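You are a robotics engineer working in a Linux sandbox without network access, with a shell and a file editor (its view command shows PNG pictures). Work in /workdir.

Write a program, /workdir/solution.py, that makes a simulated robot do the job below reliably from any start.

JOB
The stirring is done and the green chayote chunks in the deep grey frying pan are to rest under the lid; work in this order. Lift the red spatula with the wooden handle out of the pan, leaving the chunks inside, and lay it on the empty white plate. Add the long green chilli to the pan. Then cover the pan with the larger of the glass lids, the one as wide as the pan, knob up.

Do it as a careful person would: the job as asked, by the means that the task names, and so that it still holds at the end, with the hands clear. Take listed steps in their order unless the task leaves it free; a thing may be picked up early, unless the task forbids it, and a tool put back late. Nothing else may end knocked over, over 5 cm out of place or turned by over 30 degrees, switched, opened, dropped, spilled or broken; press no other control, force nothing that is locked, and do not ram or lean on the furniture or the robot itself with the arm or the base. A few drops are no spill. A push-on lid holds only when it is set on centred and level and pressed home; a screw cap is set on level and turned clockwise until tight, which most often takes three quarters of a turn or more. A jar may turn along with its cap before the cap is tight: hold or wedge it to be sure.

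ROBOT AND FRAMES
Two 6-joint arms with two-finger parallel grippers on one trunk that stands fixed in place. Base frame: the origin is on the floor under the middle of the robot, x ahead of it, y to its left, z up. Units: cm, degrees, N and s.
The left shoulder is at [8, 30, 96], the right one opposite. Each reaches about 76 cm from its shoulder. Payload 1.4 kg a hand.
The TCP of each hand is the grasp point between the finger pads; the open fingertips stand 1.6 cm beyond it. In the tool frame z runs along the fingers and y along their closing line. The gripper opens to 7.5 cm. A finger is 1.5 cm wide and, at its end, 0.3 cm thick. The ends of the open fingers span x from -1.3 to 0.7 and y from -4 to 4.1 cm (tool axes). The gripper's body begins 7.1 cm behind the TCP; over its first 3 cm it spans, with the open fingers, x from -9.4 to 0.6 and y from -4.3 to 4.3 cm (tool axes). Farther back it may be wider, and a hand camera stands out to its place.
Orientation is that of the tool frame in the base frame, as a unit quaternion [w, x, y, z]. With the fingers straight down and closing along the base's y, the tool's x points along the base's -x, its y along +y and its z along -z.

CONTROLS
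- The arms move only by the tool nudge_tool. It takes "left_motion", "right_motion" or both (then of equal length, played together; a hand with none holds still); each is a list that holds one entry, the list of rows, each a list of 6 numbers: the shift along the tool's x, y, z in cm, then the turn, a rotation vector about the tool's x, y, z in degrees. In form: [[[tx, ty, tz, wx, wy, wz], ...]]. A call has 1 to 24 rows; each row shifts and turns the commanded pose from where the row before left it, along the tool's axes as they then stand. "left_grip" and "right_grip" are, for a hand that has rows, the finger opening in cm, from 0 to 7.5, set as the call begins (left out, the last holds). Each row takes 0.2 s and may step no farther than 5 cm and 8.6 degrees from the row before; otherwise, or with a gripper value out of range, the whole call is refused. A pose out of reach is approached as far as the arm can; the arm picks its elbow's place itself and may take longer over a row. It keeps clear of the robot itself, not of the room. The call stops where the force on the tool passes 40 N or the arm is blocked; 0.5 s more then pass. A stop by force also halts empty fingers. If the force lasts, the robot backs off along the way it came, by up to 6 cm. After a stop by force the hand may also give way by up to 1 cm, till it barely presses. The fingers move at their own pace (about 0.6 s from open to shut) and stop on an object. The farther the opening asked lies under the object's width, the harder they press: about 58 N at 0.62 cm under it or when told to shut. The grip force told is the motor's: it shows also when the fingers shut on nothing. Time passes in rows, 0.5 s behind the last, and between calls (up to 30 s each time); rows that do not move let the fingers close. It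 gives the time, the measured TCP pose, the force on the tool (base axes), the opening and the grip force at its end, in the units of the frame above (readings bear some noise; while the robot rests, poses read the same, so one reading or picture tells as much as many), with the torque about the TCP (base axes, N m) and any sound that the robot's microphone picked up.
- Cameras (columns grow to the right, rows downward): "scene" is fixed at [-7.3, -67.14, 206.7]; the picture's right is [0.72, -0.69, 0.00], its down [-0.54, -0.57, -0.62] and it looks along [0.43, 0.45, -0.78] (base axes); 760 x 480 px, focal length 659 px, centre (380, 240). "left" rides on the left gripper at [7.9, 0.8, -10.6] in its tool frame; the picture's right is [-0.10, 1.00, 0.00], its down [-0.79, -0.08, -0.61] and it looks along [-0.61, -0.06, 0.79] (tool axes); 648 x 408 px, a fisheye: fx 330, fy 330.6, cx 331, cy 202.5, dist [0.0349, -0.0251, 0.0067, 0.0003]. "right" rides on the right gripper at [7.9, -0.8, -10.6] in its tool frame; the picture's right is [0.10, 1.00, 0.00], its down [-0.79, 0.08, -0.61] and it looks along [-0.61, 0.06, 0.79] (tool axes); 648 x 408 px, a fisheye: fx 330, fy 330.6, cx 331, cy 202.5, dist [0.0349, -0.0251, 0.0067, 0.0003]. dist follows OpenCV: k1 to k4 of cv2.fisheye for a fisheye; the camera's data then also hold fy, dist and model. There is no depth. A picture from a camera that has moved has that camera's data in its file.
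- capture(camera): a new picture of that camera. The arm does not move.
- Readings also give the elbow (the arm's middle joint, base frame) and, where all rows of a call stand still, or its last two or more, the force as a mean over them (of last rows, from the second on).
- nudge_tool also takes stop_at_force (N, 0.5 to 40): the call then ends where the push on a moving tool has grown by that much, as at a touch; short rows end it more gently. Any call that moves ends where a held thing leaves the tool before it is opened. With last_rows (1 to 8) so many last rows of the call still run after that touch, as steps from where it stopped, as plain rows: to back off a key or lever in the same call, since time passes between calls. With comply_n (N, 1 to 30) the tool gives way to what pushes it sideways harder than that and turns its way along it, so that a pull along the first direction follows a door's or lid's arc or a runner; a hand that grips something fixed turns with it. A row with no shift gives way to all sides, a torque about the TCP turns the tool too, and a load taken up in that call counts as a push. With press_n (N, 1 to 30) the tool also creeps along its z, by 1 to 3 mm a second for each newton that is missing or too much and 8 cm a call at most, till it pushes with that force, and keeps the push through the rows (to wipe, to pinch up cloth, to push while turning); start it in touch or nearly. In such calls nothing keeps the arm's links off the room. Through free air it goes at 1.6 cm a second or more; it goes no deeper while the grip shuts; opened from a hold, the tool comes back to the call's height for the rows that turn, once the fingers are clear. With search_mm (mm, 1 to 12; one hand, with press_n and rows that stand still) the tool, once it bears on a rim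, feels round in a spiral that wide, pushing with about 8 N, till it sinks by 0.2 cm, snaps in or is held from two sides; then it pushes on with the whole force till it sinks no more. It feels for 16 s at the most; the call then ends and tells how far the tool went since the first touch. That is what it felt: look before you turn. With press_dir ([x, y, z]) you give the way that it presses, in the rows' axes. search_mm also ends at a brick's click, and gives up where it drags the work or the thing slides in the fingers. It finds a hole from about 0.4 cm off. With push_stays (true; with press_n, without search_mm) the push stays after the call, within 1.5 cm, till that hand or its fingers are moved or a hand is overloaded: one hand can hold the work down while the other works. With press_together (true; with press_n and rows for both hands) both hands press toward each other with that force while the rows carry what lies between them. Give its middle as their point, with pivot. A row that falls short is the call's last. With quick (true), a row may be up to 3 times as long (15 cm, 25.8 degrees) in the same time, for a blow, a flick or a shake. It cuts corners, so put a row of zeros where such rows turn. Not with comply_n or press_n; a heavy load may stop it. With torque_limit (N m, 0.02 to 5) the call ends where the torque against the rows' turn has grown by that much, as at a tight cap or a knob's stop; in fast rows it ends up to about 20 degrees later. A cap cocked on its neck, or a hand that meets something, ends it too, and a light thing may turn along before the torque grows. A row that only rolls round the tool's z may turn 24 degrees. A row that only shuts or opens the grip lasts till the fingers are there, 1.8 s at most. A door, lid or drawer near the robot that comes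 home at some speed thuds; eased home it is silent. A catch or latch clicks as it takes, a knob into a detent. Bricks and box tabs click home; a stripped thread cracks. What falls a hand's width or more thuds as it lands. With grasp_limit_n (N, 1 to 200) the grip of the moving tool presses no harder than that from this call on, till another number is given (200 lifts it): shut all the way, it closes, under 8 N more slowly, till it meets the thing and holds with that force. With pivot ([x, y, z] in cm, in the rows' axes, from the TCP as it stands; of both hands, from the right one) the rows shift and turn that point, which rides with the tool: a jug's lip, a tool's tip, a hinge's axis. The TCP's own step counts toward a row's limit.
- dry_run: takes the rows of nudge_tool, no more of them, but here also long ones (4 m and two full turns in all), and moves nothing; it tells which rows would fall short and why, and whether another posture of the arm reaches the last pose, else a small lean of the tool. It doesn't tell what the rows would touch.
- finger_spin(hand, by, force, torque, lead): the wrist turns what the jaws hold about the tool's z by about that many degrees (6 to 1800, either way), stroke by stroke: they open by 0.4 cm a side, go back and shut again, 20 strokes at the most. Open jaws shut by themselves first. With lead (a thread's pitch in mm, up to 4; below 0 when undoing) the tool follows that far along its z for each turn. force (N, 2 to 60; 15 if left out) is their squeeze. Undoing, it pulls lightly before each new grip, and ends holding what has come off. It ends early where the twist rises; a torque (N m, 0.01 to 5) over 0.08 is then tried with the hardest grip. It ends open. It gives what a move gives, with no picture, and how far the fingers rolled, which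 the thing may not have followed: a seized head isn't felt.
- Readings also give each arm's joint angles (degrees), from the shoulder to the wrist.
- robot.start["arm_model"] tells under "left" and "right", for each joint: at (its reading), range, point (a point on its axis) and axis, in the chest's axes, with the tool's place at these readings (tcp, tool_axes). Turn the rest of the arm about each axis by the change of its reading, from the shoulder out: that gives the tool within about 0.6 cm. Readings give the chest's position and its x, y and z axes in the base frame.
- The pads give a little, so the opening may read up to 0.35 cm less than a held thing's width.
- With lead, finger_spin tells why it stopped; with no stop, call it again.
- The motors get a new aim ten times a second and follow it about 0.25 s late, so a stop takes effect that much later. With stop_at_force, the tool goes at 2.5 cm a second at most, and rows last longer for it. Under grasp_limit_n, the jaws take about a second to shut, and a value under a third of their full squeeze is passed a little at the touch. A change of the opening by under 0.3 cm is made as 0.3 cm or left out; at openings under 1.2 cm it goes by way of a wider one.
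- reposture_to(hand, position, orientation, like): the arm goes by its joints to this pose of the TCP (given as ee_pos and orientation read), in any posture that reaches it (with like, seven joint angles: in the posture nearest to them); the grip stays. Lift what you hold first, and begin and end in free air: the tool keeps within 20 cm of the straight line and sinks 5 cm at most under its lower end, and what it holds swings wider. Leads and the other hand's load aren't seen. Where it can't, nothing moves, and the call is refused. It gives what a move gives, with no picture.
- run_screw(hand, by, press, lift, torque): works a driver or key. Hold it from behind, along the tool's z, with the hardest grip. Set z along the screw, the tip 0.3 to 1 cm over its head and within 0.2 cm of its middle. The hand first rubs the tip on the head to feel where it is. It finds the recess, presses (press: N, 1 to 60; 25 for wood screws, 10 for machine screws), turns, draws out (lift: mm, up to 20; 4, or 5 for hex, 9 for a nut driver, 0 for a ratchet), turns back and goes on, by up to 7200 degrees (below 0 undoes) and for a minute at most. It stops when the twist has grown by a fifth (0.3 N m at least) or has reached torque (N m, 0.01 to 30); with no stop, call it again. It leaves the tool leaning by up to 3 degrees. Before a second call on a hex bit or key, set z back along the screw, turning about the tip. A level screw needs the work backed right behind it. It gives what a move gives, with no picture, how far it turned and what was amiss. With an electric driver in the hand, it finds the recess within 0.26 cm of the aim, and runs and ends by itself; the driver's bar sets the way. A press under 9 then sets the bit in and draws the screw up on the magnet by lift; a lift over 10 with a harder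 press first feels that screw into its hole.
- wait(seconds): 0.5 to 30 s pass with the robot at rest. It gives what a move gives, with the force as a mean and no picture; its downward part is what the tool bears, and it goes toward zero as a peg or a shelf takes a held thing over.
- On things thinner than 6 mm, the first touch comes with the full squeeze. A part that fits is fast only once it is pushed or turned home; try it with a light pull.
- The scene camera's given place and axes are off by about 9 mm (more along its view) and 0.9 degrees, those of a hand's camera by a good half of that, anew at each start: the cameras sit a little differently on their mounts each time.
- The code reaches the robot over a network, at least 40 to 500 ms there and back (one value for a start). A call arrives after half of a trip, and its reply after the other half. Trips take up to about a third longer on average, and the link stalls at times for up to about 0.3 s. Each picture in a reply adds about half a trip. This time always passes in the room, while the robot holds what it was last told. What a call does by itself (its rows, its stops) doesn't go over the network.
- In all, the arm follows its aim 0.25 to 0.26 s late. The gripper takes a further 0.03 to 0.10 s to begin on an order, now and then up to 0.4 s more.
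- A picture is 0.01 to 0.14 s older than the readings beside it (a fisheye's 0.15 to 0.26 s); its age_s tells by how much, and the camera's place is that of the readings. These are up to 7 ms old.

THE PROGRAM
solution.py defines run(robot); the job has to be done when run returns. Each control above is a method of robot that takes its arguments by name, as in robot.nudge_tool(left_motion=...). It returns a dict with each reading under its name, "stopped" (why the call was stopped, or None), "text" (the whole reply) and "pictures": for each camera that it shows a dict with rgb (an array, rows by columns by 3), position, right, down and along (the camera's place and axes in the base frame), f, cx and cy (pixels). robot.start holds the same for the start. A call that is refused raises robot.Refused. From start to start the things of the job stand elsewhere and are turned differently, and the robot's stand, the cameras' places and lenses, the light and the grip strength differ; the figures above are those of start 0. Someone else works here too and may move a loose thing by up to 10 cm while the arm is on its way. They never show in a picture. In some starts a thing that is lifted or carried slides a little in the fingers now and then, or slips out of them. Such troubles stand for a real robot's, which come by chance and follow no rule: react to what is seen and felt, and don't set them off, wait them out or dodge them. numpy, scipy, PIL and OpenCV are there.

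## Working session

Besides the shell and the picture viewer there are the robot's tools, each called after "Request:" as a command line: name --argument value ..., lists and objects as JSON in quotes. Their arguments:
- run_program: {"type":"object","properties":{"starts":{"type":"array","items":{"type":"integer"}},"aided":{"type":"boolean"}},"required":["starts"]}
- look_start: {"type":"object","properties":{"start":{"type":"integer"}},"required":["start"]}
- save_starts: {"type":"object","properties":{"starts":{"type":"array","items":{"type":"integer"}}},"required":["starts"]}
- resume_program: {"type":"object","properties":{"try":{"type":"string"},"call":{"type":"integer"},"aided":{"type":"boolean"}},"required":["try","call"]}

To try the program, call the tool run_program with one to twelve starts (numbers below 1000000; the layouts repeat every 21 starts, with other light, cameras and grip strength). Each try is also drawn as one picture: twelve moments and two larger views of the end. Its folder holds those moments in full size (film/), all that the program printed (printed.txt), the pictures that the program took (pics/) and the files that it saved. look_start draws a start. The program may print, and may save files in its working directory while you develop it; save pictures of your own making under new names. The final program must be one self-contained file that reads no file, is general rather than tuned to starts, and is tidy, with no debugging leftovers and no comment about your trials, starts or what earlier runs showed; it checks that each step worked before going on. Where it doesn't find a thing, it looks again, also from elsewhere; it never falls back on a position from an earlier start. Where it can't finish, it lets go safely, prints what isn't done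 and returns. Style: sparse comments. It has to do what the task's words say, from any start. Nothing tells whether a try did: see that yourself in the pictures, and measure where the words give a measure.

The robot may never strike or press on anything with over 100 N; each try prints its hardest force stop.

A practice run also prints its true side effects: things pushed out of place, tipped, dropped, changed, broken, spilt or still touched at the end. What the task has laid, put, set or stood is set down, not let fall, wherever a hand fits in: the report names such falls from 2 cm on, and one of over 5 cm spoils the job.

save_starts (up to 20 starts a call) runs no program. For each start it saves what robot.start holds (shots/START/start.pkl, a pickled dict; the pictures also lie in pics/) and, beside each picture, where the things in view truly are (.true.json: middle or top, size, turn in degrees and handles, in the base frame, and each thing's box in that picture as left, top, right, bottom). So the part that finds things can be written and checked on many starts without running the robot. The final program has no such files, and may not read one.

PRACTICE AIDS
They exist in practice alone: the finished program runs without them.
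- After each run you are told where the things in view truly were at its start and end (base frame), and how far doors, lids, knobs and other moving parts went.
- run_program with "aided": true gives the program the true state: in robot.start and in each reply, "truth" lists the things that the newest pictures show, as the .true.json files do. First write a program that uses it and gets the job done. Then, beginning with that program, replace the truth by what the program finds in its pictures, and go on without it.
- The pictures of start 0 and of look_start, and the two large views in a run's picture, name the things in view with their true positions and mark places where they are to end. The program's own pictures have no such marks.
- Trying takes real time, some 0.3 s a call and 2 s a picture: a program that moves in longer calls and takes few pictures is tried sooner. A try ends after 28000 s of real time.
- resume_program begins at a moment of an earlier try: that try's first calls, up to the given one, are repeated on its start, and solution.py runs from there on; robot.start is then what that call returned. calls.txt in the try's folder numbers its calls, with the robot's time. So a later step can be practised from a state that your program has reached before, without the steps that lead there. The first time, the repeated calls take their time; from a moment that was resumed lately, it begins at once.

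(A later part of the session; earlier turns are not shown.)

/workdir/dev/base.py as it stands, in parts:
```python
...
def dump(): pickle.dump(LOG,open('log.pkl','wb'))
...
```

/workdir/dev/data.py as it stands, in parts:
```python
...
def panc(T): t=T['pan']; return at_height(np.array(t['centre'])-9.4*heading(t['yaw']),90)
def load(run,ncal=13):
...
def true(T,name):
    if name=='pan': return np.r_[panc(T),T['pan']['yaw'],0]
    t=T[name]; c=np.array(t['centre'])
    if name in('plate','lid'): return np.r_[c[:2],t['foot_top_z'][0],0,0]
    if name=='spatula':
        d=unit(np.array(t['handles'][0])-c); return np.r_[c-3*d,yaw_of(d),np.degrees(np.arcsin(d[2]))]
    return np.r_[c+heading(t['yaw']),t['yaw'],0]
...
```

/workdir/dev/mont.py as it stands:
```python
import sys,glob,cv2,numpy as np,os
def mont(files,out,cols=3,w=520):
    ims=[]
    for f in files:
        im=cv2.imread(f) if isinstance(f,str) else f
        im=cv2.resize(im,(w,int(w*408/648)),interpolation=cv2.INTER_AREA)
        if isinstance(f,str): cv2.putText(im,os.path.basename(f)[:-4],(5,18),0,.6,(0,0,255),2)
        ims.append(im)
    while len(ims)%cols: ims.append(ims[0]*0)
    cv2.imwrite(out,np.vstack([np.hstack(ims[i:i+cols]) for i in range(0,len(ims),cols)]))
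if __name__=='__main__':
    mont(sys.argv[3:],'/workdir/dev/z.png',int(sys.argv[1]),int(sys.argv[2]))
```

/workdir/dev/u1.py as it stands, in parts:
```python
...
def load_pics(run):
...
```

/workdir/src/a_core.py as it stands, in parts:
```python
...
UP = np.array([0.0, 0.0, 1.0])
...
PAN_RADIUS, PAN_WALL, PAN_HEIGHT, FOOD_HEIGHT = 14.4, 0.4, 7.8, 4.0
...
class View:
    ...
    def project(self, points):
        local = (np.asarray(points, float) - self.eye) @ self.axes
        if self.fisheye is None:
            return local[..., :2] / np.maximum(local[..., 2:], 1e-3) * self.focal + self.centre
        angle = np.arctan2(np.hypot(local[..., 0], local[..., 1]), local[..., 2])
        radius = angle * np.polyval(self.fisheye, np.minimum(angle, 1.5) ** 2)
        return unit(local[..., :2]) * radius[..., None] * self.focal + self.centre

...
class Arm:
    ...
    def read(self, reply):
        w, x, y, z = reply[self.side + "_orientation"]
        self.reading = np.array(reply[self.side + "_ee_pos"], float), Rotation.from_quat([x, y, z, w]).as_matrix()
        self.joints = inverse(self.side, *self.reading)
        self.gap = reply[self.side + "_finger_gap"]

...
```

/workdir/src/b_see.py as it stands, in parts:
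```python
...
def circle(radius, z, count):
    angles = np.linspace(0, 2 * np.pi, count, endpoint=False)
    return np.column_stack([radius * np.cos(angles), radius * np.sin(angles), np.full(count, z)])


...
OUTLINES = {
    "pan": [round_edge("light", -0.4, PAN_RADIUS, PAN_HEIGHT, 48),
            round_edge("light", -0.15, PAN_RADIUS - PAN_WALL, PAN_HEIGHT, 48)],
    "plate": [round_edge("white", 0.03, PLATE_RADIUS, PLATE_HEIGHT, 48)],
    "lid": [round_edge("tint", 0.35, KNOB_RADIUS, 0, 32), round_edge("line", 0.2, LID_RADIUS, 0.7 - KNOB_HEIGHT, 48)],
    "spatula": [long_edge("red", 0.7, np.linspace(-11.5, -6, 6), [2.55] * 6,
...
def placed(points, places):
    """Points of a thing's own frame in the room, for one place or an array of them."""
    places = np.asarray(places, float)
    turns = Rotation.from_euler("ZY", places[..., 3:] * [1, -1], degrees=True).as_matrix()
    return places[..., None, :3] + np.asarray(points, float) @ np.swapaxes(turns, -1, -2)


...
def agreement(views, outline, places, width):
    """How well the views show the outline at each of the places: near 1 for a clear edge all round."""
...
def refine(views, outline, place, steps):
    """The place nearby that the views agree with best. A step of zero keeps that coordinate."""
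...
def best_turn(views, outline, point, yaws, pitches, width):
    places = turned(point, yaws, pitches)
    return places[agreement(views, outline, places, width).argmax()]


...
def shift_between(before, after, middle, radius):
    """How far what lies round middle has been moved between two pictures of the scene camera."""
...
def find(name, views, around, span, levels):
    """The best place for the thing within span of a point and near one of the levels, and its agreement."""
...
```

```bash
cd /workdir && cat src/a_core.py
```

```text
"""Spatula onto the plate, chilli into the pan, large lid onto the pan. Units: cm, degrees, N."""
import itertools

import cv2
import numpy as np
from scipy.ndimage import uniform_filter1d
from scipy.optimize import least_squares
from scipy.spatial import cKDTree
from scipy.spatial.transform import Rotation

UP = np.array([0.0, 0.0, 1.0])

# The robot
SIGN = {"left": 1, "right": -1}
UPPER_ARM, FOREARM, WRIST_LINK, ELBOW_ZERO = 26.4, 25.22, 7.39, 13.75
WRIST_TO_TCP = np.array([4.38, 0.0, 16.65])
JOINT_MIN = np.array([-148, -88, 26, -88, 2, -118])
JOINT_MAX = np.array([173, 118, 175, 88, 178, 118])
AIM_MIN = JOINT_MIN - [0, 0, 7, 0, 0, 0]
PARKED = np.array([-8.0, -25, 82, 80, 90, 0])
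REACH_NEAREST, REACH_ACROSS = 25, 16
GIVE = np.array([0, 0.0035, 0.0060, 0.033, 0, 0])  # degrees for each N cm
OPEN = 7.5
FINGER_CORNER = np.array([0.7, 0.0, 1.6])
SEEN_TIPS, SEEN_TIP_SPREAD = np.array([0.68, 0.0, 1.28]), 7.7
OFFSET_MEAN = np.array([0, 0.4, 0, 0.5, 0, 0, 0, 0, 0, 0, 0, 0])
OFFSET_SPREAD = np.array([0.3, 0.3, 0.3, 3, 1.5, 3, 0.3, 0.3, 0.3, 0.2, 0.2, 0.2])

# The things; heights are above the thing's foot
USUAL_WORKTOP = 90.0
PAN_RADIUS, PAN_WALL, PAN_HEIGHT, FOOD_HEIGHT = 14.4, 0.4, 7.8, 4.0
LID_RADIUS, LID_SEAT, LID_CLEARANCE, LID_WEIGHT = 14.3, 7.5, 3.5, 10.0
KNOB_RADIUS, KNOB_HEIGHT = 2.25, 6.5
PLATE_RADIUS, PLATE_HEIGHT = 9.95, 1.9
BLADE_TIP, BLADE_MIDDLE, HANDLE_END = -12.6, -8.2, 18.6
CHILLI_RADIUS = 0.95
# Hue, spread of hue, least chroma
COLOURS = {"red": (2, 17, 50), "wood": (32, 13, 50), "food": (60, 16, 30), "green": (115, 30, 18)}


class Unfinished(Exception):
    """A step of the job could not be done."""


class Mishap(Exception):
    """Something went wrong that another attempt may put right."""


# ---------------------------------------------------------------- geometry

def unit(v):
    v = np.asarray(v, float)
    return v / np.maximum(np.linalg.norm(v, axis=-1, keepdims=True), 1e-9)


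def cross(a, b):
    return np.array([a[1] * b[2] - a[2] * b[1], a[2] * b[0] - a[0] * b[2], a[0] * b[1] - a[1] * b[0]])


def rotation(vector):
    return cv2.Rodrigues(np.radians(np.asarray(vector, float)))[0]


def rotation_vector(matrix):
    return Rotation.from_matrix(matrix).as_rotvec(degrees=True)


def heading(yaw):
    return np.array([np.cos(np.radians(yaw)), np.sin(np.radians(yaw)), 0.0])


def yaw_of(v):
    return np.degrees(np.arctan2(v[1], v[0]))


def apart(a, b):
    """Distance as seen from above."""
    return np.linalg.norm(np.asarray(a)[..., :2] - np.asarray(b)[..., :2], axis=-1)


def at_height(point, z):
    return np.array([point[0], point[1], z])


def attitude(yaw, lean, roll=0.0):
    """Tool axes with the fingers leaning from straight down toward yaw, then rolled about that heading."""
    return rotation([0, 0, yaw]) @ rotation([roll, 0, 0]) @ rotation([0, -lean, 0]) @ np.diag([-1.0, 1, -1])


def between(a, b, share):
    return a[0] + share * (b[0] - a[0]), a[1] @ rotation(share * rotation_vector(a[1].T @ b[1]))


def shoulder(side):
    return np.array([6.0, 30.0 * SIGN[side], 96.0])


def forward(side, q):
    sign = SIGN[side]
    out = heading(-sign * q[0])
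    normal = cross(UP, out)
    upper, fore, link = (out * np.sin(a) + UP * np.cos(a)
                         for a in np.radians([q[1], q[1] + q[2] - ELBOW_ZERO, q[1] + q[2] + q[3]]))
    wrist = shoulder(side) + 2 * out + UPPER_ARM * upper + FOREARM * fore + WRIST_LINK * link
    swing = np.radians(sign * (q[4] - 90))
    z = link * np.cos(swing) + normal * np.sin(swing)
    x = rotation(-sign * q[5] * z) @ cross(normal, link)
    axes = np.column_stack([x, cross(z, x), z])
    return wrist + axes @ WRIST_TO_TCP, axes


def inverse(side, position, axes):
    sign = SIGN[side]
    wrist = position - axes @ WRIST_TO_TCP - shoulder(side)
    out = heading(yaw_of(wrist))
    normal = cross(UP, out)
    x, z = axes[:, 0], axes[:, 2]
    link = unit(z - normal * (z @ normal))
    span = wrist - WRIST_LINK * link - 2 * out
    bend = np.arccos(np.clip((span @ span - UPPER_ARM ** 2 - FOREARM ** 2) / (2 * UPPER_ARM * FOREARM), -1, 1))
    lift = np.arctan2(span @ out, span[2]) - np.arctan2(FOREARM * np.sin(bend), UPPER_ARM + FOREARM * np.cos(bend))
    pitch = np.arctan2(link @ out, link[2]) % (2 * np.pi) - lift - bend
    level = cross(normal, link)
    roll = np.arctan2(cross(level, x) @ z, level @ x)
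    angles = np.degrees([0, lift, bend, pitch, sign * np.arcsin(z @ normal), -sign * roll])
    return angles + [-sign * yaw_of(wrist), 0, ELBOW_ZERO, -ELBOW_ZERO, 90, 0]


def joint_margin(q):
    return min((q - JOINT_MIN).min(), (JOINT_MAX - q).min())


def hand_spheres(gap):
    """Spheres (x, y, z, radius; tool frame) that cover the fingers, the gripper and its camera."""
    spheres = [[8.6, 0, -11.6, 2.0], [4, 0, -13, 1.2], [-4.4, 0, -13, 4.0], [-4.4, 0, -18, 4.0]]
    for s in (-1, 1):
        spheres += [[x, s * (gap / 2 + 0.15), 1.4, 0.2] for x in (-1.0, 0.5)]
        spheres += [[x, s * (gap / 2 + 0.6), -2.0, 0.6] for x in (-2.8, -0.5)]
        spheres += [[x, s * (gap / 2 + 1.0), -5.5, 1.0] for x in (-5.5, -1.5)]
        spheres += [[x, s * 3.3, -8.1, 1.0] for x in (-8.4, -5.7, -3.0, -0.4)]
    return np.array(spheres)


def lowest_point(pose, gap=OPEN):
    spheres = hand_spheres(gap)
    return (pose[0][2] + spheres[:, :3] @ pose[1][2] - spheres[:, 3]).min()


# ---------------------------------------------------------------- cameras

class View:
    """A picture with its lens and the best known place of its camera."""

    def __init__(self, picture, arm=None):
        self.rgb = np.ascontiguousarray(picture["rgb"], np.uint8)
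        self.grey = cv2.cvtColor(self.rgb, cv2.COLOR_RGB2GRAY)
        self.eye = np.array(picture["position"], float)
        self.axes = Rotation.from_matrix(np.column_stack([picture[k] for k in ("right", "down", "along")])).as_matrix()
        self.focal = np.array([picture["f"], picture.get("fy", picture["f"])], float)
        self.centre = np.array([picture["cx"], picture["cy"]], float)
        self.fisheye = np.r_[np.asarray(picture["dist"])[::-1], 1] if picture.get("model") == "fisheye" else None
        self.free = np.full(self.grey.shape, 255, np.uint8)
        self.cues = {}
        self.arm = arm
        if arm:
            tool = self.axes @ arm.mount_axes.T
            self.joints = inverse(arm.side, self.eye - tool @ arm.mount, tool)
            self.gap = arm.gap
            self.relocate()

    def relocate(self):
        self.eye, self.axes = self.arm.camera_at(self.joints)
        position, axes = self.arm.pose_at(self.joints)
        half = self.gap / 2
        finger = np.array([[0.9, half - 0.2, 1.6], [0.9, half + 0.5, 1.6], [-1.3, half - 0.2, 1.6],
                           [-1.3, half + 4.2, -6.0], [-2.0, half + 3.0, -8.5], [-7.0, half - 0.2, -7.1]])
        body = np.array([[x, y, z] for x, z in ((-0.6, -6.0), (0.6, -10.5)) for y in (-5.5, 0, 5.5)])
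        self.free[:] = 255
        self.cues = {}
        for part in (finger, finger * [1, -1, 1], body):
            outline = cv2.convexHull(self.project(position + part @ axes.T).astype(np.int32))
            cv2.fillConvexPoly(self.free, outline, 0)

    def project(self, points):
        local = (np.asarray(points, float) - self.eye) @ self.axes
        if self.fisheye is None:
            return local[..., :2] / np.maximum(local[..., 2:], 1e-3) * self.focal + self.centre
        angle = np.arctan2(np.hypot(local[..., 0], local[..., 1]), local[..., 2])
        radius = angle * np.polyval(self.fisheye, np.minimum(angle, 1.5) ** 2)
        return unit(local[..., :2]) * radius[..., None] * self.focal + self.centre

    def local_rays(self, pixels):
        flat = (np.asarray(pixels, float) - self.centre) / self.focal
        if self.fisheye is None:
            return unit(np.concatenate([flat, np.ones_like(flat[..., :1])], -1))
        angle = radius = np.linalg.norm(flat, axis=-1, keepdims=True)
        for _ in range(6):
            angle = radius / np.polyval(self.fisheye, angle ** 2)
        return np.concatenate([unit(flat) * np.sin(angle), np.cos(angle)], -1)

    def rays(self, pixels):
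        return self.local_rays(pixels) @ self.axes.T

    def cue(self, name):
        """For each pixel its light, tint or whiteness (logarithms), or how well it has one of the COLOURS (0 to 1)."""
        if name not in self.cues:
            rgb = cv2.GaussianBlur(self.rgb.astype(np.float32), (0, 0), 0.8)
            if name == "light":
                image = np.log(rgb.mean(axis=2) + 20)
            elif name == "tint":
                image = np.log(rgb + 20)
            elif name == "white":
                image = np.log(rgb.mean(axis=2) + 20)
                image = np.maximum(image, np.quantile(image, 0.9) - 0.25)
                image[cv2.dilate(np.ptp(rgb, axis=2), np.ones((7, 7))) > 60] = np.nan
            else:
                hue, saturation, value = cv2.split(cv2.cvtColor(white_balanced(rgb), cv2.COLOR_RGB2HSV))
                middle, spread, chroma = COLOURS[name]
                off = np.abs((hue - middle + 180) % 360 - 180) / spread
                image = np.clip(2.5 - 2 * off, 0, 1) * np.clip(1.5 * saturation * value / chroma - 1, 0, 1)
            image[self.free == 0] = np.nan
            self.cues[name] = image.astype(np.float32)
        return self.cues[name]

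    def sample(self, cue, points):
        """The cue at a 2-D array of points in the room; NaN outside the picture and behind the fingers."""
        pixels = np.clip(self.project(points), -1e4, 1e4).astype(np.float32)
        return cv2.remap(self.cue(cue), pixels, None, cv2.INTER_LINEAR, borderValue=[np.nan] * 3)


def white_balanced(rgb):
    pixels = rgb[::4, ::4].reshape(-1, 3)
    low, high = pixels.min(axis=1), pixels.max(axis=1)
    greys = pixels[(low > 90) & (high < 248) & (low > 0.7 * high)]
    return rgb / np.median(greys / greys.mean(axis=1, keepdims=True), axis=0) if len(greys) > 100 else rgb


def find_fingertips(greys):
    """Pixels of the open fingertips: the two peaks of what stays dark in all of a hand's pictures."""
    gripper = np.s_[220:, 150:500]
    bright = np.max([cv2.GaussianBlur(g, (0, 0), 0.7) / (np.quantile(g[gripper], 0.2) + 40) for g in greys], axis=0)
    low, high = np.quantile(bright[gripper], 0.2), np.median(bright[100:220, 180:480])
    for share in (0.4, 0.3, 0.5, 0.2, 0.6):
        dark = cv2.morphologyEx((bright < low + share * (high - low)).astype(np.uint8), cv2.MORPH_OPEN, np.ones((3, 3)))
        labels = cv2.connectedComponents(dark)[1]
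        rows, columns = np.nonzero(dark & (np.bincount(labels.ravel())[labels] > 5000))
        middle = columns.mean()
        tips = []
        for side in (columns < middle, columns > middle):
            top = rows[side].min()
            tip, below = (columns[side & (rows >= top + down) & (rows < top + down + 4)] for down in (0, 18))
            if np.ptp(tip) < 12 and 8 < np.ptp(below) < 30 and abs(tip.mean() - below.mean()) < 12:
                tips.append([tip.mean(), top - 0.5])
        if len(tips) == 2:
            return np.array(tips)
    return None


def match_features(views):
    """For each pair of views that overlap: their indices and the rays to the spots that both show."""
    sift = cv2.SIFT_create(1200, contrastThreshold=0.02)
    features = {}
    for i, view in enumerate(views):
        spots, looks = sift.detectAndCompute(view.grey, cv2.erode(view.free, np.ones((25, 25))))
        if len(spots) > 20:
            rays = view.local_rays(np.array([s.pt for s in spots]) - 0.25)
            features[i] = rays, np.sqrt(looks / looks.sum(axis=1, keepdims=True))
    pairs = []
    for i, j in itertools.combinations(features, 2):
        cost = 1 - features[i][1] @ features[j][1].T
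        best, two = cost.argmin(axis=1), np.partition(cost, 1, axis=1)[:, :2]
        good = (two[:, 0] < 0.6 * two[:, 1]) & (cost.argmin(axis=0)[best] == np.arange(len(best)))
        a, b = features[i][0][good], features[j][0][best[good]]
        if len(a) < 15 or np.linalg.norm(views[i].eye - views[j].eye) < 3:
            continue
        fits = cv2.findEssentialMat(a[:, :2] / a[:, 2:], b[:, :2] / b[:, 2:], np.eye(3), cv2.RANSAC, 0.999, 0.006)[1]
        if fits is not None and fits.sum() >= 12:
            pairs.append((i, j, a[fits[:, 0] > 0], b[fits[:, 0] > 0]))
    return pairs


def calibrate(arms, views):
    """Fit the arms' offsets so that the hand pictures agree. Tells whether they do, for each arm."""
    for arm in arms:
        arm.fit_mount([v for v in views if v.arm is arm])
    pairs = match_features(views)

    def misses():
        cameras = [v.arm.camera_at(v.joints) for v in views]
        for i, j, a, b in pairs:
            base = unit(cameras[j][0] - cameras[i][0])
            a, b = a @ cameras[i][1].T, b @ cameras[j][1].T
            scale = np.sqrt(2.01 - (a @ base) ** 2 - (b @ base) ** 2)
            yield np.cross(a, b) @ base / scale * views[i].focal[0]

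    def residuals(x, tolerance):
        for arm, part in zip(arms, x.reshape(len(arms), -1)):
            arm.set_offsets(OFFSET_MEAN + OFFSET_SPREAD * part)
        softened = [np.sign(e) * tolerance * np.sqrt(np.log1p((e / tolerance) ** 2) * 12 / (len(e) + 20))
                    for e in misses()]
        return np.concatenate(softened + [x])

    x = np.zeros(len(arms) * len(OFFSET_MEAN))
    for tolerance in (15, 4, 1.2):
        x = least_squares(residuals, x, args=(tolerance,), max_nfev=12).x
    residuals(x, 1)
    for view in views:
        view.relocate()
    agreeing = [pair for pair, e in zip(pairs, misses()) if np.median(np.abs(e)) < 1.5]
    return all(sum(arm in (views[i].arm, views[j].arm) for i, j, _, _ in agreeing) >= 4 for arm in arms)


# ---------------------------------------------------------------- arms

class Arm:
    """One arm. Poses are (position, axes) of the true TCP: the readings corrected by the fitted offsets."""

    def __init__(self, robot, side):
        self.robot, self.side = robot, side
        self.read(robot.start)
        self.home = self.aim = self.joints
        self.sag = np.zeros(6)
        self.first_view = View(robot.start["pictures"][side])
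        axes = np.array(robot.start["arm_model"][side]["tool_axes"]).T
        self.mount = axes.T @ (self.first_view.eye - self.reading[0])
        self.mount_axes = Rotation.from_matrix(axes.T @ self.first_view.axes).as_matrix()
        self.camera_to_tips = SEEN_TIPS - self.mount
        self.set_offsets(OFFSET_MEAN)

    def read(self, reply):
        w, x, y, z = reply[self.side + "_orientation"]
        self.reading = np.array(reply[self.side + "_ee_pos"], float), Rotation.from_quat([x, y, z, w]).as_matrix()
        self.joints = inverse(self.side, *self.reading)
        self.gap = reply[self.side + "_finger_gap"]

    def fit_mount(self, views):
        tips = find_fingertips([v.grey for v in [self.first_view] + views])
        if tips is None:
            return
        rays = self.first_view.local_rays(tips) @ self.mount_axes.T
        depths = np.linalg.lstsq(np.column_stack([-rays[0], rays[1]]), [0, SEEN_TIP_SPREAD, 0], rcond=None)[0]
        points = rays * depths[:, None]
        level = np.linalg.norm(points[1] - points[0] - [0, SEEN_TIP_SPREAD, 0]) < 0.35
        if level and np.linalg.norm(self.mount + points.mean(axis=0) - SEEN_TIPS) < 4:
            self.camera_to_tips = points.mean(axis=0)

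    def set_offsets(self, offsets):
        self.joint_offsets, self.mount_turn = offsets[:6], rotation(offsets[6:9])
        self.shift = forward(self.side, self.home)[0] - forward(self.side, self.home + offsets[:6])[0] + offsets[9:]

    def pose_at(self, joints):
        position, axes = forward(self.side, joints + self.joint_offsets)
        return position + self.shift, axes

    def camera_at(self, joints):
        position, axes = self.pose_at(joints)
        return (position + axes @ (SEEN_TIPS - self.mount_turn @ self.camera_to_tips),
                axes @ self.mount_turn @ self.mount_axes)

    def joints_for(self, position, axes):
        return inverse(self.side, position - self.shift, axes) - self.joint_offsets

    def reaches(self, position, axes):
        return joint_margin(self.joints_for(position, axes)) >= 3

    def over(self, position, axes, z, leeway=10):
        """The point at height z over position, drawn toward the robot as far as the reach needs."""
        points = (at_height(position, z) - [back, 0, 0] for back in np.arange(0, leeway + 0.1, 0.5))
        return next((point for point in points if self.reaches(point, axes)), None)

    @property
    def pose(self):
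        return self.pose_at(self.joints)

    def follow(self, path, grip=None, rest=0, **options):
        """Run through the postures of path, one a row."""
        aims = [self.aim] + [np.clip(q - self.sag, AIM_MIN, JOINT_MAX) for q in path]
        poses = [forward(self.side, q) for q in aims + aims[-1:] * rest]
        rows = [np.r_[a[1].T @ (b[0] - a[0]), rotation_vector(a[1].T @ b[1])].tolist()
                for a, b in zip(poses, poses[1:])]
        if grip is not None:
            options[self.side + "_grip"] = float(grip)
        for first in range(0, len(rows), 24):
            reply = self.robot.nudge_tool(**{self.side + "_motion": [rows[first:first + 24]]}, **options)
            self.read(reply)
            if reply["stopped"] or "out of reach" in reply["text"]:
                self.aim, self.sag = self.joints, np.zeros(6)
                raise Mishap(reply["stopped"] or f"the {self.side} arm fell short")
        # The next move makes up for what load and friction have left over.
        self.aim = aims[-1]
        self.sag = 0.4 * self.sag + 0.6 * (self.joints - self.aim)

    def eased(self, posture, speed):
        """Postures along posture(0..1) that start and end gently and move at most speed cm a row."""
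        fine = [forward(self.side, posture(s)) for s in np.linspace(0, 1, 17)]
        steps = max(max(np.linalg.norm(b[0] - a[0]), np.linalg.norm(rotation_vector(a[1].T @ b[1])) / 1.9)
                    for a, b in zip(fine, fine[1:])) * 16 / speed
        pace = np.ones(1) if steps < 0.4 else np.r_[0.4, np.ones(int(np.ceil(max(steps - 0.8, 0)))), 0.4]
        return [posture(s) for s in np.cumsum(pace) / pace.sum()]

    def swing(self, joints, floor, **options):
        """Go by the joints, in an arch high enough to keep the hand above floor."""
        start = self.aim + self.sag
        floor = min(floor, lowest_point(self.pose_at(start)), lowest_point(self.pose_at(joints))) - 0.3

        def posture(share):
            return start + share * (joints - start) - [0, arch * np.sin(np.pi * share), 0, 0, 0, 0]

        for arch in range(0, 40, 3):
            if all(lowest_point(self.pose_at(posture(s))) > floor for s in np.linspace(0, 1, 15)):
                break
        self.follow(self.eased(posture, 4.0), **options)

    def move(self, position, axes, speed=2.5, **options):
        start, goal = self.pose_at(self.aim + self.sag), (np.asarray(position, float), axes)

        def posture(share):
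            return np.clip(self.joints_for(*between(start, goal, share)), AIM_MIN, JOINT_MAX)

        self.follow(self.eased(posture, speed), **options)

    def settle(self, position, axes, tolerance=0.25, speed=1.2):
        """Move and correct. Gives the distance that is left."""
        for _ in range(4):
            self.move(position, axes, speed)
            miss = np.linalg.norm(self.pose[0] - position)
            if miss < tolerance:
                break
        return miss

    def re_aim(self, aim):
        """Change what the arm bears, not where it is."""
        start, posture, self.sag = self.aim, self.joints, np.zeros(6)
        self.follow(self.eased(lambda s: start + s * (aim - start), 0.8))
        self.sag = posture - self.aim

    def take_weight(self, newtons):
        height = forward(self.side, self.joints)[0][2]
        levers = np.degrees([height - forward(self.side, self.joints + turn)[0][2] for turn in np.eye(6)])
        self.re_aim(self.joints - newtons * levers * GIVE)

    def grip(self, opening, force=200, rows=7):
        self.follow([], grip=opening, rest=rows, grasp_limit_n=force)

    def capture(self):
        # Pictures lag behind the readings, so the arm first comes to rest.
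        self.read(self.robot.wait(seconds=0.5))
        return View(self.robot.capture(camera=self.side)["pictures"][self.side], self)

    def viewpoint(self, target, distance, floor, twist=None, bearing=0.0, slant=0.0, unlike=()):
        """The posture that shows the target from near the wanted direction, but not as the views unlike do."""
        eye = SEEN_TIPS - self.camera_to_tips
        sight = unit([0, 0, 7] - eye)
        across = unit(cross(sight, [0, 1, 0]))
        frame = np.column_stack([sight, across, cross(sight, across)])
        outward = yaw_of(target - shoulder(self.side))
        # The hand keeps off the trunk, the other arm and any wall beside the target.
        hand, outermost = np.array([np.zeros(3), eye, -WRIST_TO_TCP]), np.clip(SIGN[self.side] * target[1], 30, 40) + 8
        best, least = None, np.inf
        for tilt, side in itertools.product(range(5, 80, 5), range(-60, 61, 20)):
            cost = abs(tilt - slant) + 0.1 * abs(side - bearing)
            if cost >= least:
                continue
            gaze = rotation([0, 0, outward + side]) @ rotation([0, 90 - tilt, 0])
            if any(unit(target - view.eye) @ gaze[:, 0] > np.cos(np.radians(22)) for view in unlike):
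                continue
            for spin in range(0, 360, 10):
                axes = gaze @ rotation([spin, 0, 0]) @ frame.T
                position = target - distance * gaze[:, 0] - axes @ eye
                sideways = SIGN[self.side] * (position[1] + hand @ axes[1])
                if position[0] < REACH_NEAREST or sideways.min() < -REACH_ACROSS or sideways.max() > outermost:
                    continue
                q = self.joints_for(position, axes)
                total = cost + (0.03 * np.abs(q - self.joints).sum() if twist is None else 0.5 * abs(q[5] - twist))
                if total < least and joint_margin(q) > 3 and lowest_point((position, axes)) > floor:
                    best, least = q, total
        return best
```

Request:
save_starts --starts '[176424]'

```text
shots/176424: start.pkl, pics/000_scene.true.json, pics/000_right.true.json, pics/000_left.true.json
```

```bash
cd /workdir && cat > dev/v1.py <<'E'
import sys; sys.path.insert(0,'/workdir/dev')
from u1 import *
run=sys.argv[1]
V,H=load_pics(run)
T=V[0].T; pan=true(T,'pan'); print('true pan',pan, T['pan'])
p,s=find('pan',H[:14],pan+[1,1,0,0,0],12,90+np.arange(-6,7)); print('pan fit',p,s)
Sc=[v for v in V if not v.arm]; print([v.n for v in Sc])
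for v in Sc[1:]: print(v.n, shift_between(Sc[0],v,p[:3]+4*UP,PAN_RADIUS))
vs=H[-3:]
seat=np.r_[p[:3]+14*UP,0,0]
l,s=find('lid',vs,seat,25,p[2]+6.5+np.arange(9)); print('lid',l,s,'off',l-seat)
knob,edge=OUTLINES['lid']
q=best_turn(vs,[edge],l,range(0,360,8),np.arange(0,12,.5),.25); print('tilt',q)
e=refine(vs,[edge],l,[.5,.5,.5,0,0]); print('edge fit',e,agreement(vs,[edge],np.array([e,l,q]),.25))
print('pan in last views',find('pan',vs,p,3,[p[2]]))
ims=[]
for v in vs:
    im=cv2.resize(v.rgb[...,::-1].copy(),None,fx=2,fy=2,interpolation=cv2.INTER_CUBIC); raw=im.copy()
    for pts,c in ((placed(circle(PAN_RADIUS,PAN_HEIGHT,60),p),(0,0,255)),(placed(edge[2],l),(255,0,0)),(placed(knob[2],l),(255,255,0))):
        for u in v.project(pts): cv2.circle(im,tuple((u*2+.5).astype(int)),2,c,-1)
    ims+=[raw,im]
mont(ims,'/workdir/dev/z.png',2,800)
E
python3 dev/v1.py 032_start176424
```

```text
032_start176424 True
true pan [58.   -2.99 90.   35.    0.  ] {'name': 'deep frying pan', 'centre': [65.7, 2.4, 95.1], 'size': [52.4, 28.6, 10.1], 'yaw': 35.0, 'tilt': 0, 'foot_top_z': [90.0, 100.3], 'handles': [[79.7, 12.2, 98.5]], 'box': [-45, 279, 255, 507]}
pan fit [58.25 -3.49 90.   36.    0.  ] 0.49268352862485904
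[6, 61, 146, 165, 223, 244]
61 [0. 0.]
146 [0. 0.]
165 [0. 0.]
223 [0. 0.]
244 [-0.25  0.25]
lid [ 58.87  -3.37 104.88   0.     0.  ] 0.3463858465353648 off [0.62 0.12 0.88 0.   0.  ]
tilt [ 58.87  -3.37 104.88 312.     7.  ]
edge fit [ 60.    -4.05 104.06   0.     0.  ] [0.6  0.45 0.55]
pan in last views (array([58.  , -3.12, 90.  , 36.  ,  0.  ]), np.float64(0.3627273125709894))
```

View /workdir/dev/z.png

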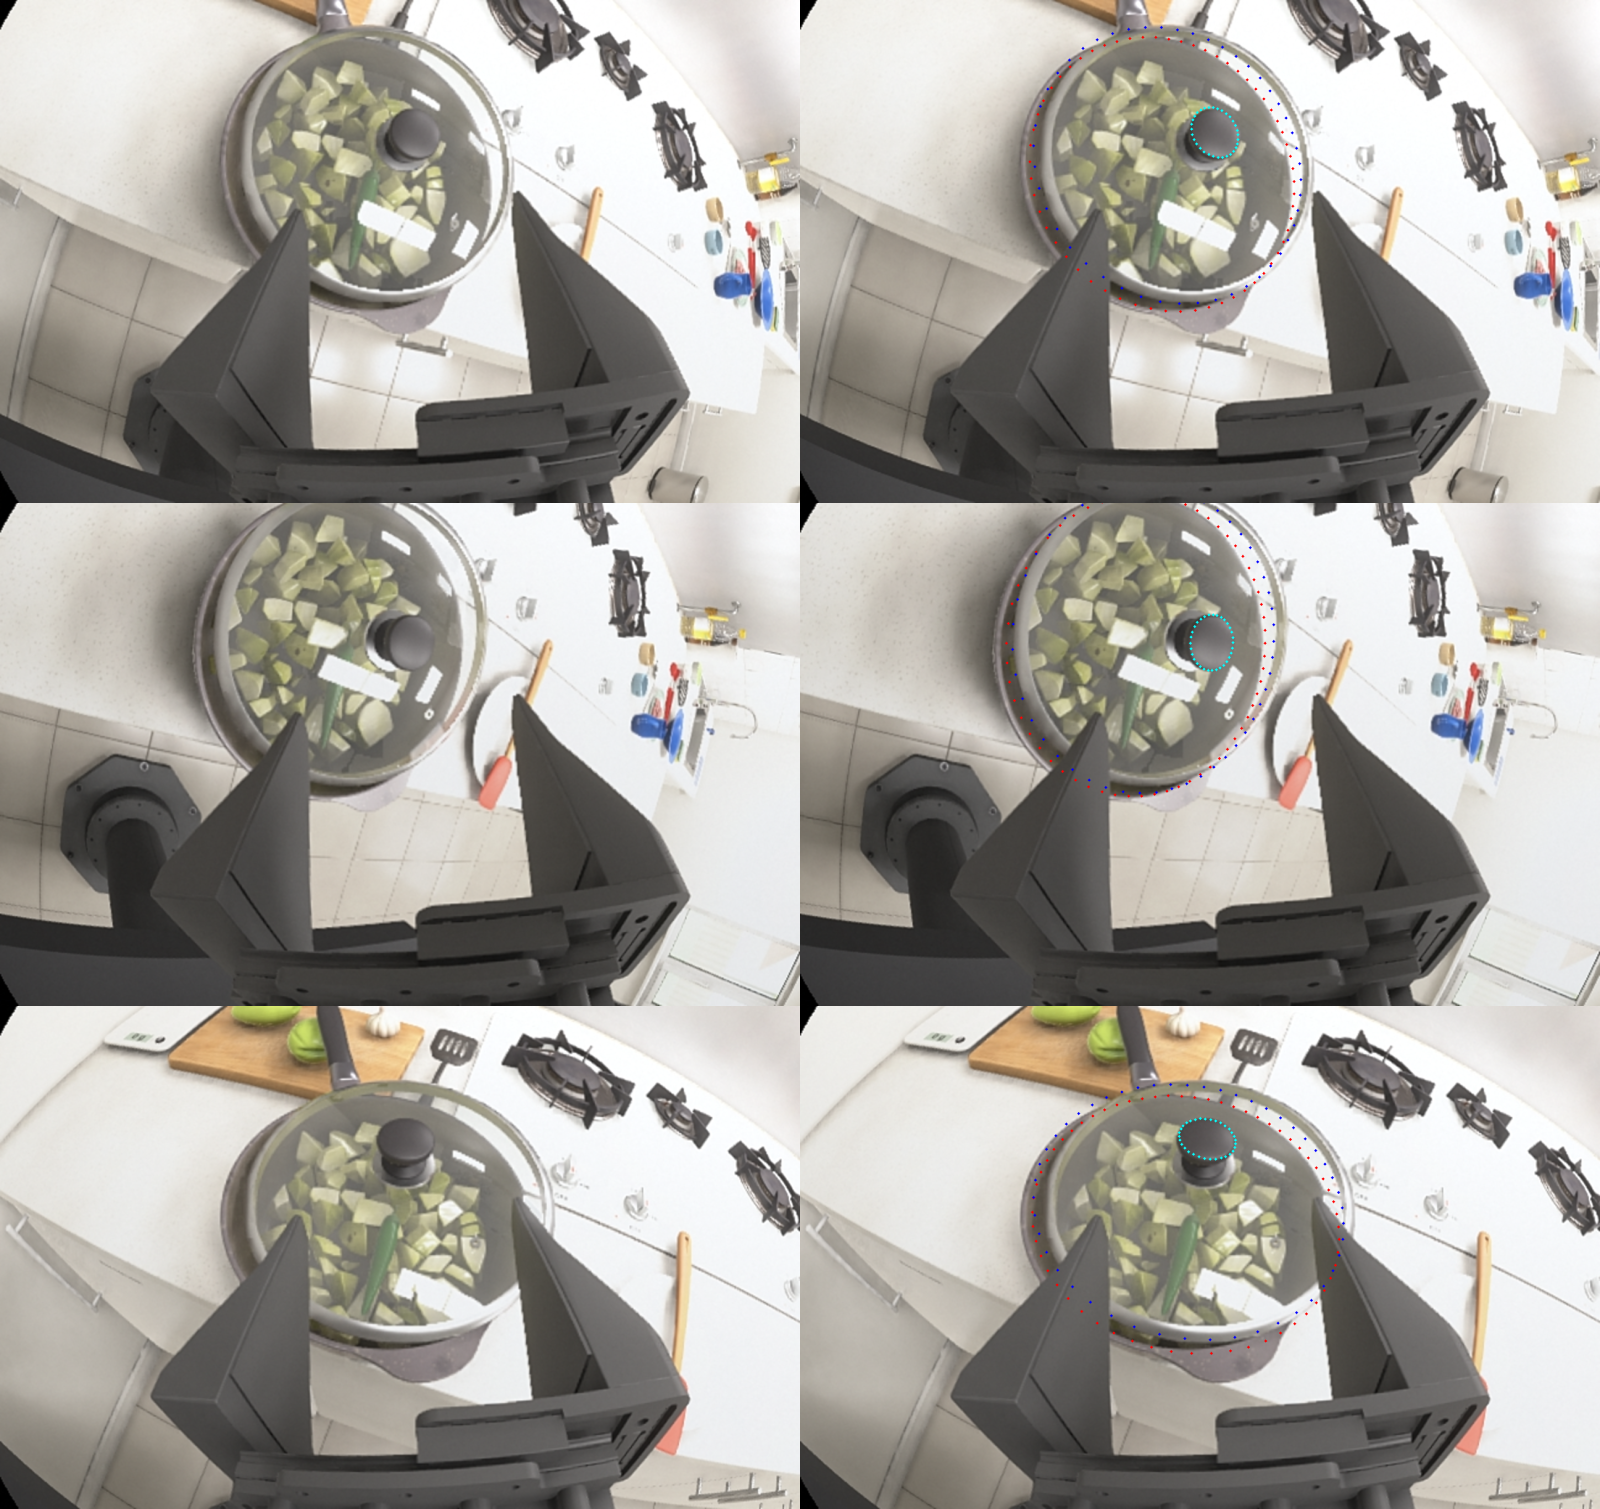

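```bash
cd /workdir && nproc && ls runs | sed 's/_start.*//' | uniq -c | tr '\n' ';'; echo; ls runs/*/log.pkl | sed 's/_start.*//' | uniq -c | tr '\n' ';'; echo; ls runs/032_start176424; for f in runs/0[12][0-9]_*/dbg.txt runs/03*/dbg.txt; do n=$(grep -c '> lid_on_pan' $f); echo -n "$(echo $f | cut -d/ -f2):$n "; done; cat dev/ed.py; cat dev/sh.sh; cat src/exp_lid.py; cat mk.sh
```

```text
2
      1 003;      3 004;      4 005;      2 006;      1 007;      3 008;      3 009;      3 010;      1 011;     10 012;     10 013;     12 014;      1 015;      2 016;      2 017;      4 018;     11 019;     11 020;     10 021;     10 031;     11 032;
      1 runs/003;      3 runs/004;      4 runs/005;      2 runs/006;      1 runs/007;      3 runs/008;      3 runs/009;      3 runs/010;      1 runs/011;     10 runs/012;     10 runs/013;     12 runs/014;      1 runs/015;      2 runs/016;      2 runs/017;      4 runs/018;     11 runs/019;     10 runs/031;
cal.pkl
calls.txt
film
film.png
pics
printed.txt
solution.py
010_start0:1 010_start20:1 010_start3:1 011_start0:0 012_start10:1 012_start11:1 012_start12:1 012_start13:1 012_start14:1 012_start15:1 012_start2:1 012_start6:1 012_start7:1 012_start9:1 013_start17:1 013_start18:1 013_start19:1 013_start22:1 013_start25:1 013_start26:1 013_start29:1 013_start37:1 013_start45:1 013_start62:1 014_start17:1 014_start21:1 014_start22:1 014_start23:1 014_start24:1 014_start27:1 014_start28:1 014_start30:1 014_start31:1 014_start32:1 014_start33:0 014_start34:1 015_start23:0 016_start3:2 016_start33:1 017_start28:4 017_start30:4 018_start21:0 018_start27:0 018_start28:0 018_start30:0 019_start105:1 019_start106:1 019_start107:1 019_start108:1 019_start109:1 019_start110:1 019_start111:1 019_start112:1 019_start113:1 019_start114:1 019_start117:1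 031_start1006:1 031_start1025:1 031_start1039:1 031_start1097:1 031_start1109:1 031_start1111:1 031_start1116:1 031_start1145:1 031_start1147:1 031_start441358:1 def edit(path,*pairs):
    s=open('/workdir/src/'+path).read()
    for a,b in zip(pairs[::2],pairs[1::2]):
        if isinstance(a,tuple):
            i=s.index(a[0]); j=s.index(a[1],i) if a[1] else len(s); s=s[:i]+b+s[j:]
        else:
            assert s.count(a)==1,(s.count(a),a); s=s.replace(a,b)
    open('/workdir/src/'+path,'w').write(s)
#!/bin/sh
# run tag from to
awk -v t="$2" 'index($0,t){c++} c>=1' /workdir/runs/$1/dbg.txt | sed 's/  */ /g; s/ sag.*//; s/; the commanded pose is now the measured one//; s/ t[0-9]*\.[0-9] / /' | grep -v -E "capture [a-z]* $" | cut -c1-${5:-170} | sed -n "$3,$4p"


FRACTIONS = (0.3, 0.48, 0.62, 0.8)
def _run(robot):
    cook = Cook(robot); cook.survey(); arm = cook.left
    cook.attempt(cook.move_spatula, cook.spatula_on_plate)
    home = cook.places['lid'].copy()
    carry = cook.carry
    for f in FRACTIONS:
        todo = [f]
        def dropping(position, axes, *a, **k):
            if todo and position is not None and apart(position, arm.pose[0]) > 15:
                arm.move(*between(arm.pose, (position, axes), todo.pop()), 2.0)
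                arm.grip(7.5); arm.move(arm.pose[0] + 3 * UP - [2, 0, 0], arm.pose[1]); arm.grip(0); cook.scene()
                dbg('DROPPED', f, SPY[0].T['lid']['centre'], SPY[0].T['lid']['tilt']); raise Mishap('dropped')
            return carry(position, axes, *a, **k)
        cook.carry = dropping
        cook.attempt(cook.move_lid, cook.lid_on_pan)
        dbg('RESULT', f, SPY[0].T['lid']['centre'], SPY[0].T['lid']['tilt'])
        if f == FRACTIONS[-1]: break
        position, axes = cook.reach_for(arm, 'lid', cook.lid_grasps); lean = np.degrees(np.arccos(-axes[2, 2]))
        cook.take(arm, 'lid', 200); arm.take_weight(LID_WEIGHT); z = position[2] + 3.5
        carry(arm.over(position, axes, z), axes, 0.7, 1.0)
        position, axes = cook.knob_grasp(home, lean)
        carry(arm.over(position, axes, z), axes); cook.lower(position, axes); cook.let_go(); cook.places['lid'] = home.copy()
#!/bin/sh
cd /workdir; cat src/a_core.py src/b_see.py src/c_job.py $1 > solution.py; python -c "import solution"; rm -rf __pycache__
```

```bash
cd /workdir && mkdir -p /tmp/ld && cat > dev/v2.py <<'E'
import sys; sys.path.insert(0,'/workdir/dev')
from data import *
import os
runs=[d.split('/')[-1] for p in ('014','016','017','019','031') for d in sorted(glob.glob(f'/workdir/runs/{p}_*'))]
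for run in runs[int(sys.argv[1])::2]:
    L=open(f'/workdir/runs/{run}/dbg.txt').read().split('\n')
    idx=[k for k,l in enumerate(L) if l.startswith('> lid_on_pan')]
    if not idx: continue
    i=[k for k,l in enumerate(L) if l.startswith('FIND pan')][0]
    ncal=len(L[i].split()[2])
    cf=f'/workdir/runs/{run}/cal.pkl'
    if os.path.exists(cf): os.remove(cf)
    V,arms=load(run,ncal); H=[v for v in V if v.arm]
    for a in arms.values(): a.robot=None
    pan=true(H[ncal-1].T,'pan')
    p,s=find('pan',H[:ncal],pan+[1.3,.6,0,0,0],5,90+np.arange(-3,4))
    sets=[]
    for k in idx:
        ns=[int(l.split()[0][1:]) for l in L[k:] if l.startswith('  #') and ' capture left' in l][:3]
        sets.append([v for v in V if v.n in ns])
    for v in V: v.cues={}
    pickle.dump((p,H[:ncal],sets),open(f'/tmp/ld/{run}.pkl','wb'))
    print(run,ncal,(p-pan)[:3],[ (np.round(np.array(s[-1].T['lid']['centre'])-panc(s[-1].T),1),s[-1].T['lid']['tilt']) for s in sets],flush=True)
E
(OMP_NUM_THREADS=1 OPENBLAS_NUM_THREADS=1 python3 dev/v2.py 0 > /tmp/v2a.txt 2>&1 & OMP_NUM_THREADS=1 OPENBLAS_NUM_THREADS=1 python3 dev/v2.py 1 > /tmp/v2b.txt 2>&1; wait); sort /tmp/v2a.txt /tmp/v2b.txt | sed 's/array//g; s/  */ /g'
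```

```text
014_start17 14 [ 0.23 -0.58 0. ] [(([-0.2, -0.2, 11.6]), 2)]
014_start21 14 [ 0.11 -0.22 -0.06] [(([-0.1, -0. , 11.2]), 0)]
014_start22 14 [ 0.24 -0.21 0.06] [(([-0.3, -0.1, 11.6]), 1)]
014_start23 14 [ 0.36 -0.21 -0.13] [(([ 0.2, -0.1, 11.6]), 2)]
014_start24 14 [ 0.23 -0.15 0.19] [(([-0.1, 0.1, 11.2]), 0)]
014_start27 14 [ 0.3 -0.15 0. ] [(([-0.2, -0.2, 11.6]), 2)]
014_start28 14 [ 0.11 -0.27 0.12] [(([-0.1, -0. , 11.2]), 0)]
014_start30 14 [-0.01 -0.34 0.18] [(([-0.1, 0.1, 11.2]), 0)]
014_start31 14 [ 0.3 -0.15 -0.19] [(([ 0.3, -0.2, 11.6]), 2)]
014_start32 14 [0.24 0.04 0.25] [(([-0.1, -0. , 11.2]), 0)]
014_start34 14 [ 0.17 -0.27 -0.12] [(([-0.2, 0.1, 11.5]), 1)]
016_start3 14 [ 0.11 -0.21 0.31] [(([-1.4, -1.3, 11.7]), 8), (([-0.4, -0.6, 11.6]), 4)]
016_start33 14 [ 0.05 -0.4 -0. ] [(([-1.5, -0.8, 11.7]), 7)]
017_start28 14 [ 0.11 -0.21 0.12] [(([-0.5, 0.1, 11.6]), 2), (([-0.8, 0.1, 11.6]), 3), (([-0.4, 0.5, 11.6]), 3), (([-0. , -0. , 11.2]), 0)]
017_start30 14 [-0.01 -0.34 0.18] [(([-0.3, -0. , 11.6]), 2), (([-0.1, -0. , 11.2]), 0), (([-0.5, -0.6, 11.6]), 4), (([-0.3, 0.1, 11.6]), 2)]
019_start105 14 [-0.01 -0.15 -0.06] [(([-0.4, 0.4, 11.6]), 2)]
019_start106 14 [ 0.17 -0.27 0.12] [(([-0.2, -0. , 11.2]), 0)]
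019_start107 14 [ 0.42 -0.15 -0.13] [(([-0.2, -0. , 11.2]), 0)]
019_start108 14 [ 0.48 -0.4 0.12] [(([ 0.2, -0.3, 11.6]), 2)]
019_start109 14 [ 0.24 -0.15 0.06] [(([-0.1, -0.5, 11.6]), 2)]
019_start110 14 [ 0.24 -0.21 -0.06] [(([-0.1, -0. , 11.2]), 0)]
019_start111 14 [ 0.3 -0.4 -0.12] [(([-0.1, -0. , 11.2]), 0)]
019_start112 14 [ 0.23 -0.33 0.06] [(([ 0.1, -0.3, 11.6]), 2)]
019_start113 14 [ 0.3 -0.22 -0.06] [(([-0.1, 0.1, 11.2]), 0)]
019_start114 14 [-0.02 -0.4 0.12] [(([-0.1, -0. , 11.2]), 0)]
019_start117 14 [ 0.17 -0.22 0.12] [(([-0.6, 0.4, 11.7]), 2)]
031_start1006 14 [ 0.17 -0.28 -0.06] [(([-0.2, -0. , 11.2]), 0)]
031_start1025 14 [ 0.11 -0.21 0. ] [(([-0.2, -0.1, 11.6]), 1)]
031_start1039 14 [ 0.36 -0.27 -0.25] [(([ 0.4, -0.4, 11.7]), 3)]
031_start1097 14 [ 0.11 -0.28 -0.06] [(([-0. , -0. , 11.2]), 0)]
031_start1109 14 [-0.08 -0.21 0.12] [(([-0.2, -0. , 11.2]), 0)]
031_start1111 14 [ 0.17 -0.21 0.06] [(([-0.1, -0. , 11.2]), 0)]
031_start1116 14 [ 0.17 -0.15 0.37] [(([-0.1, -0. , 11.2]), 0)]
031_start1145 14 [0.05 0.04 0.19] [(([ 0. , 0.2, 11.6]), 1)]
031_start1147 14 [ 0.17 -0.15 0.19] [(([-0.5, -0.3, 11.6]), 2)]
031_start441358 14 [ 0.05 -0.27 0.18] [(([-0.2, 0.1, 11.6]), 2)]
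```

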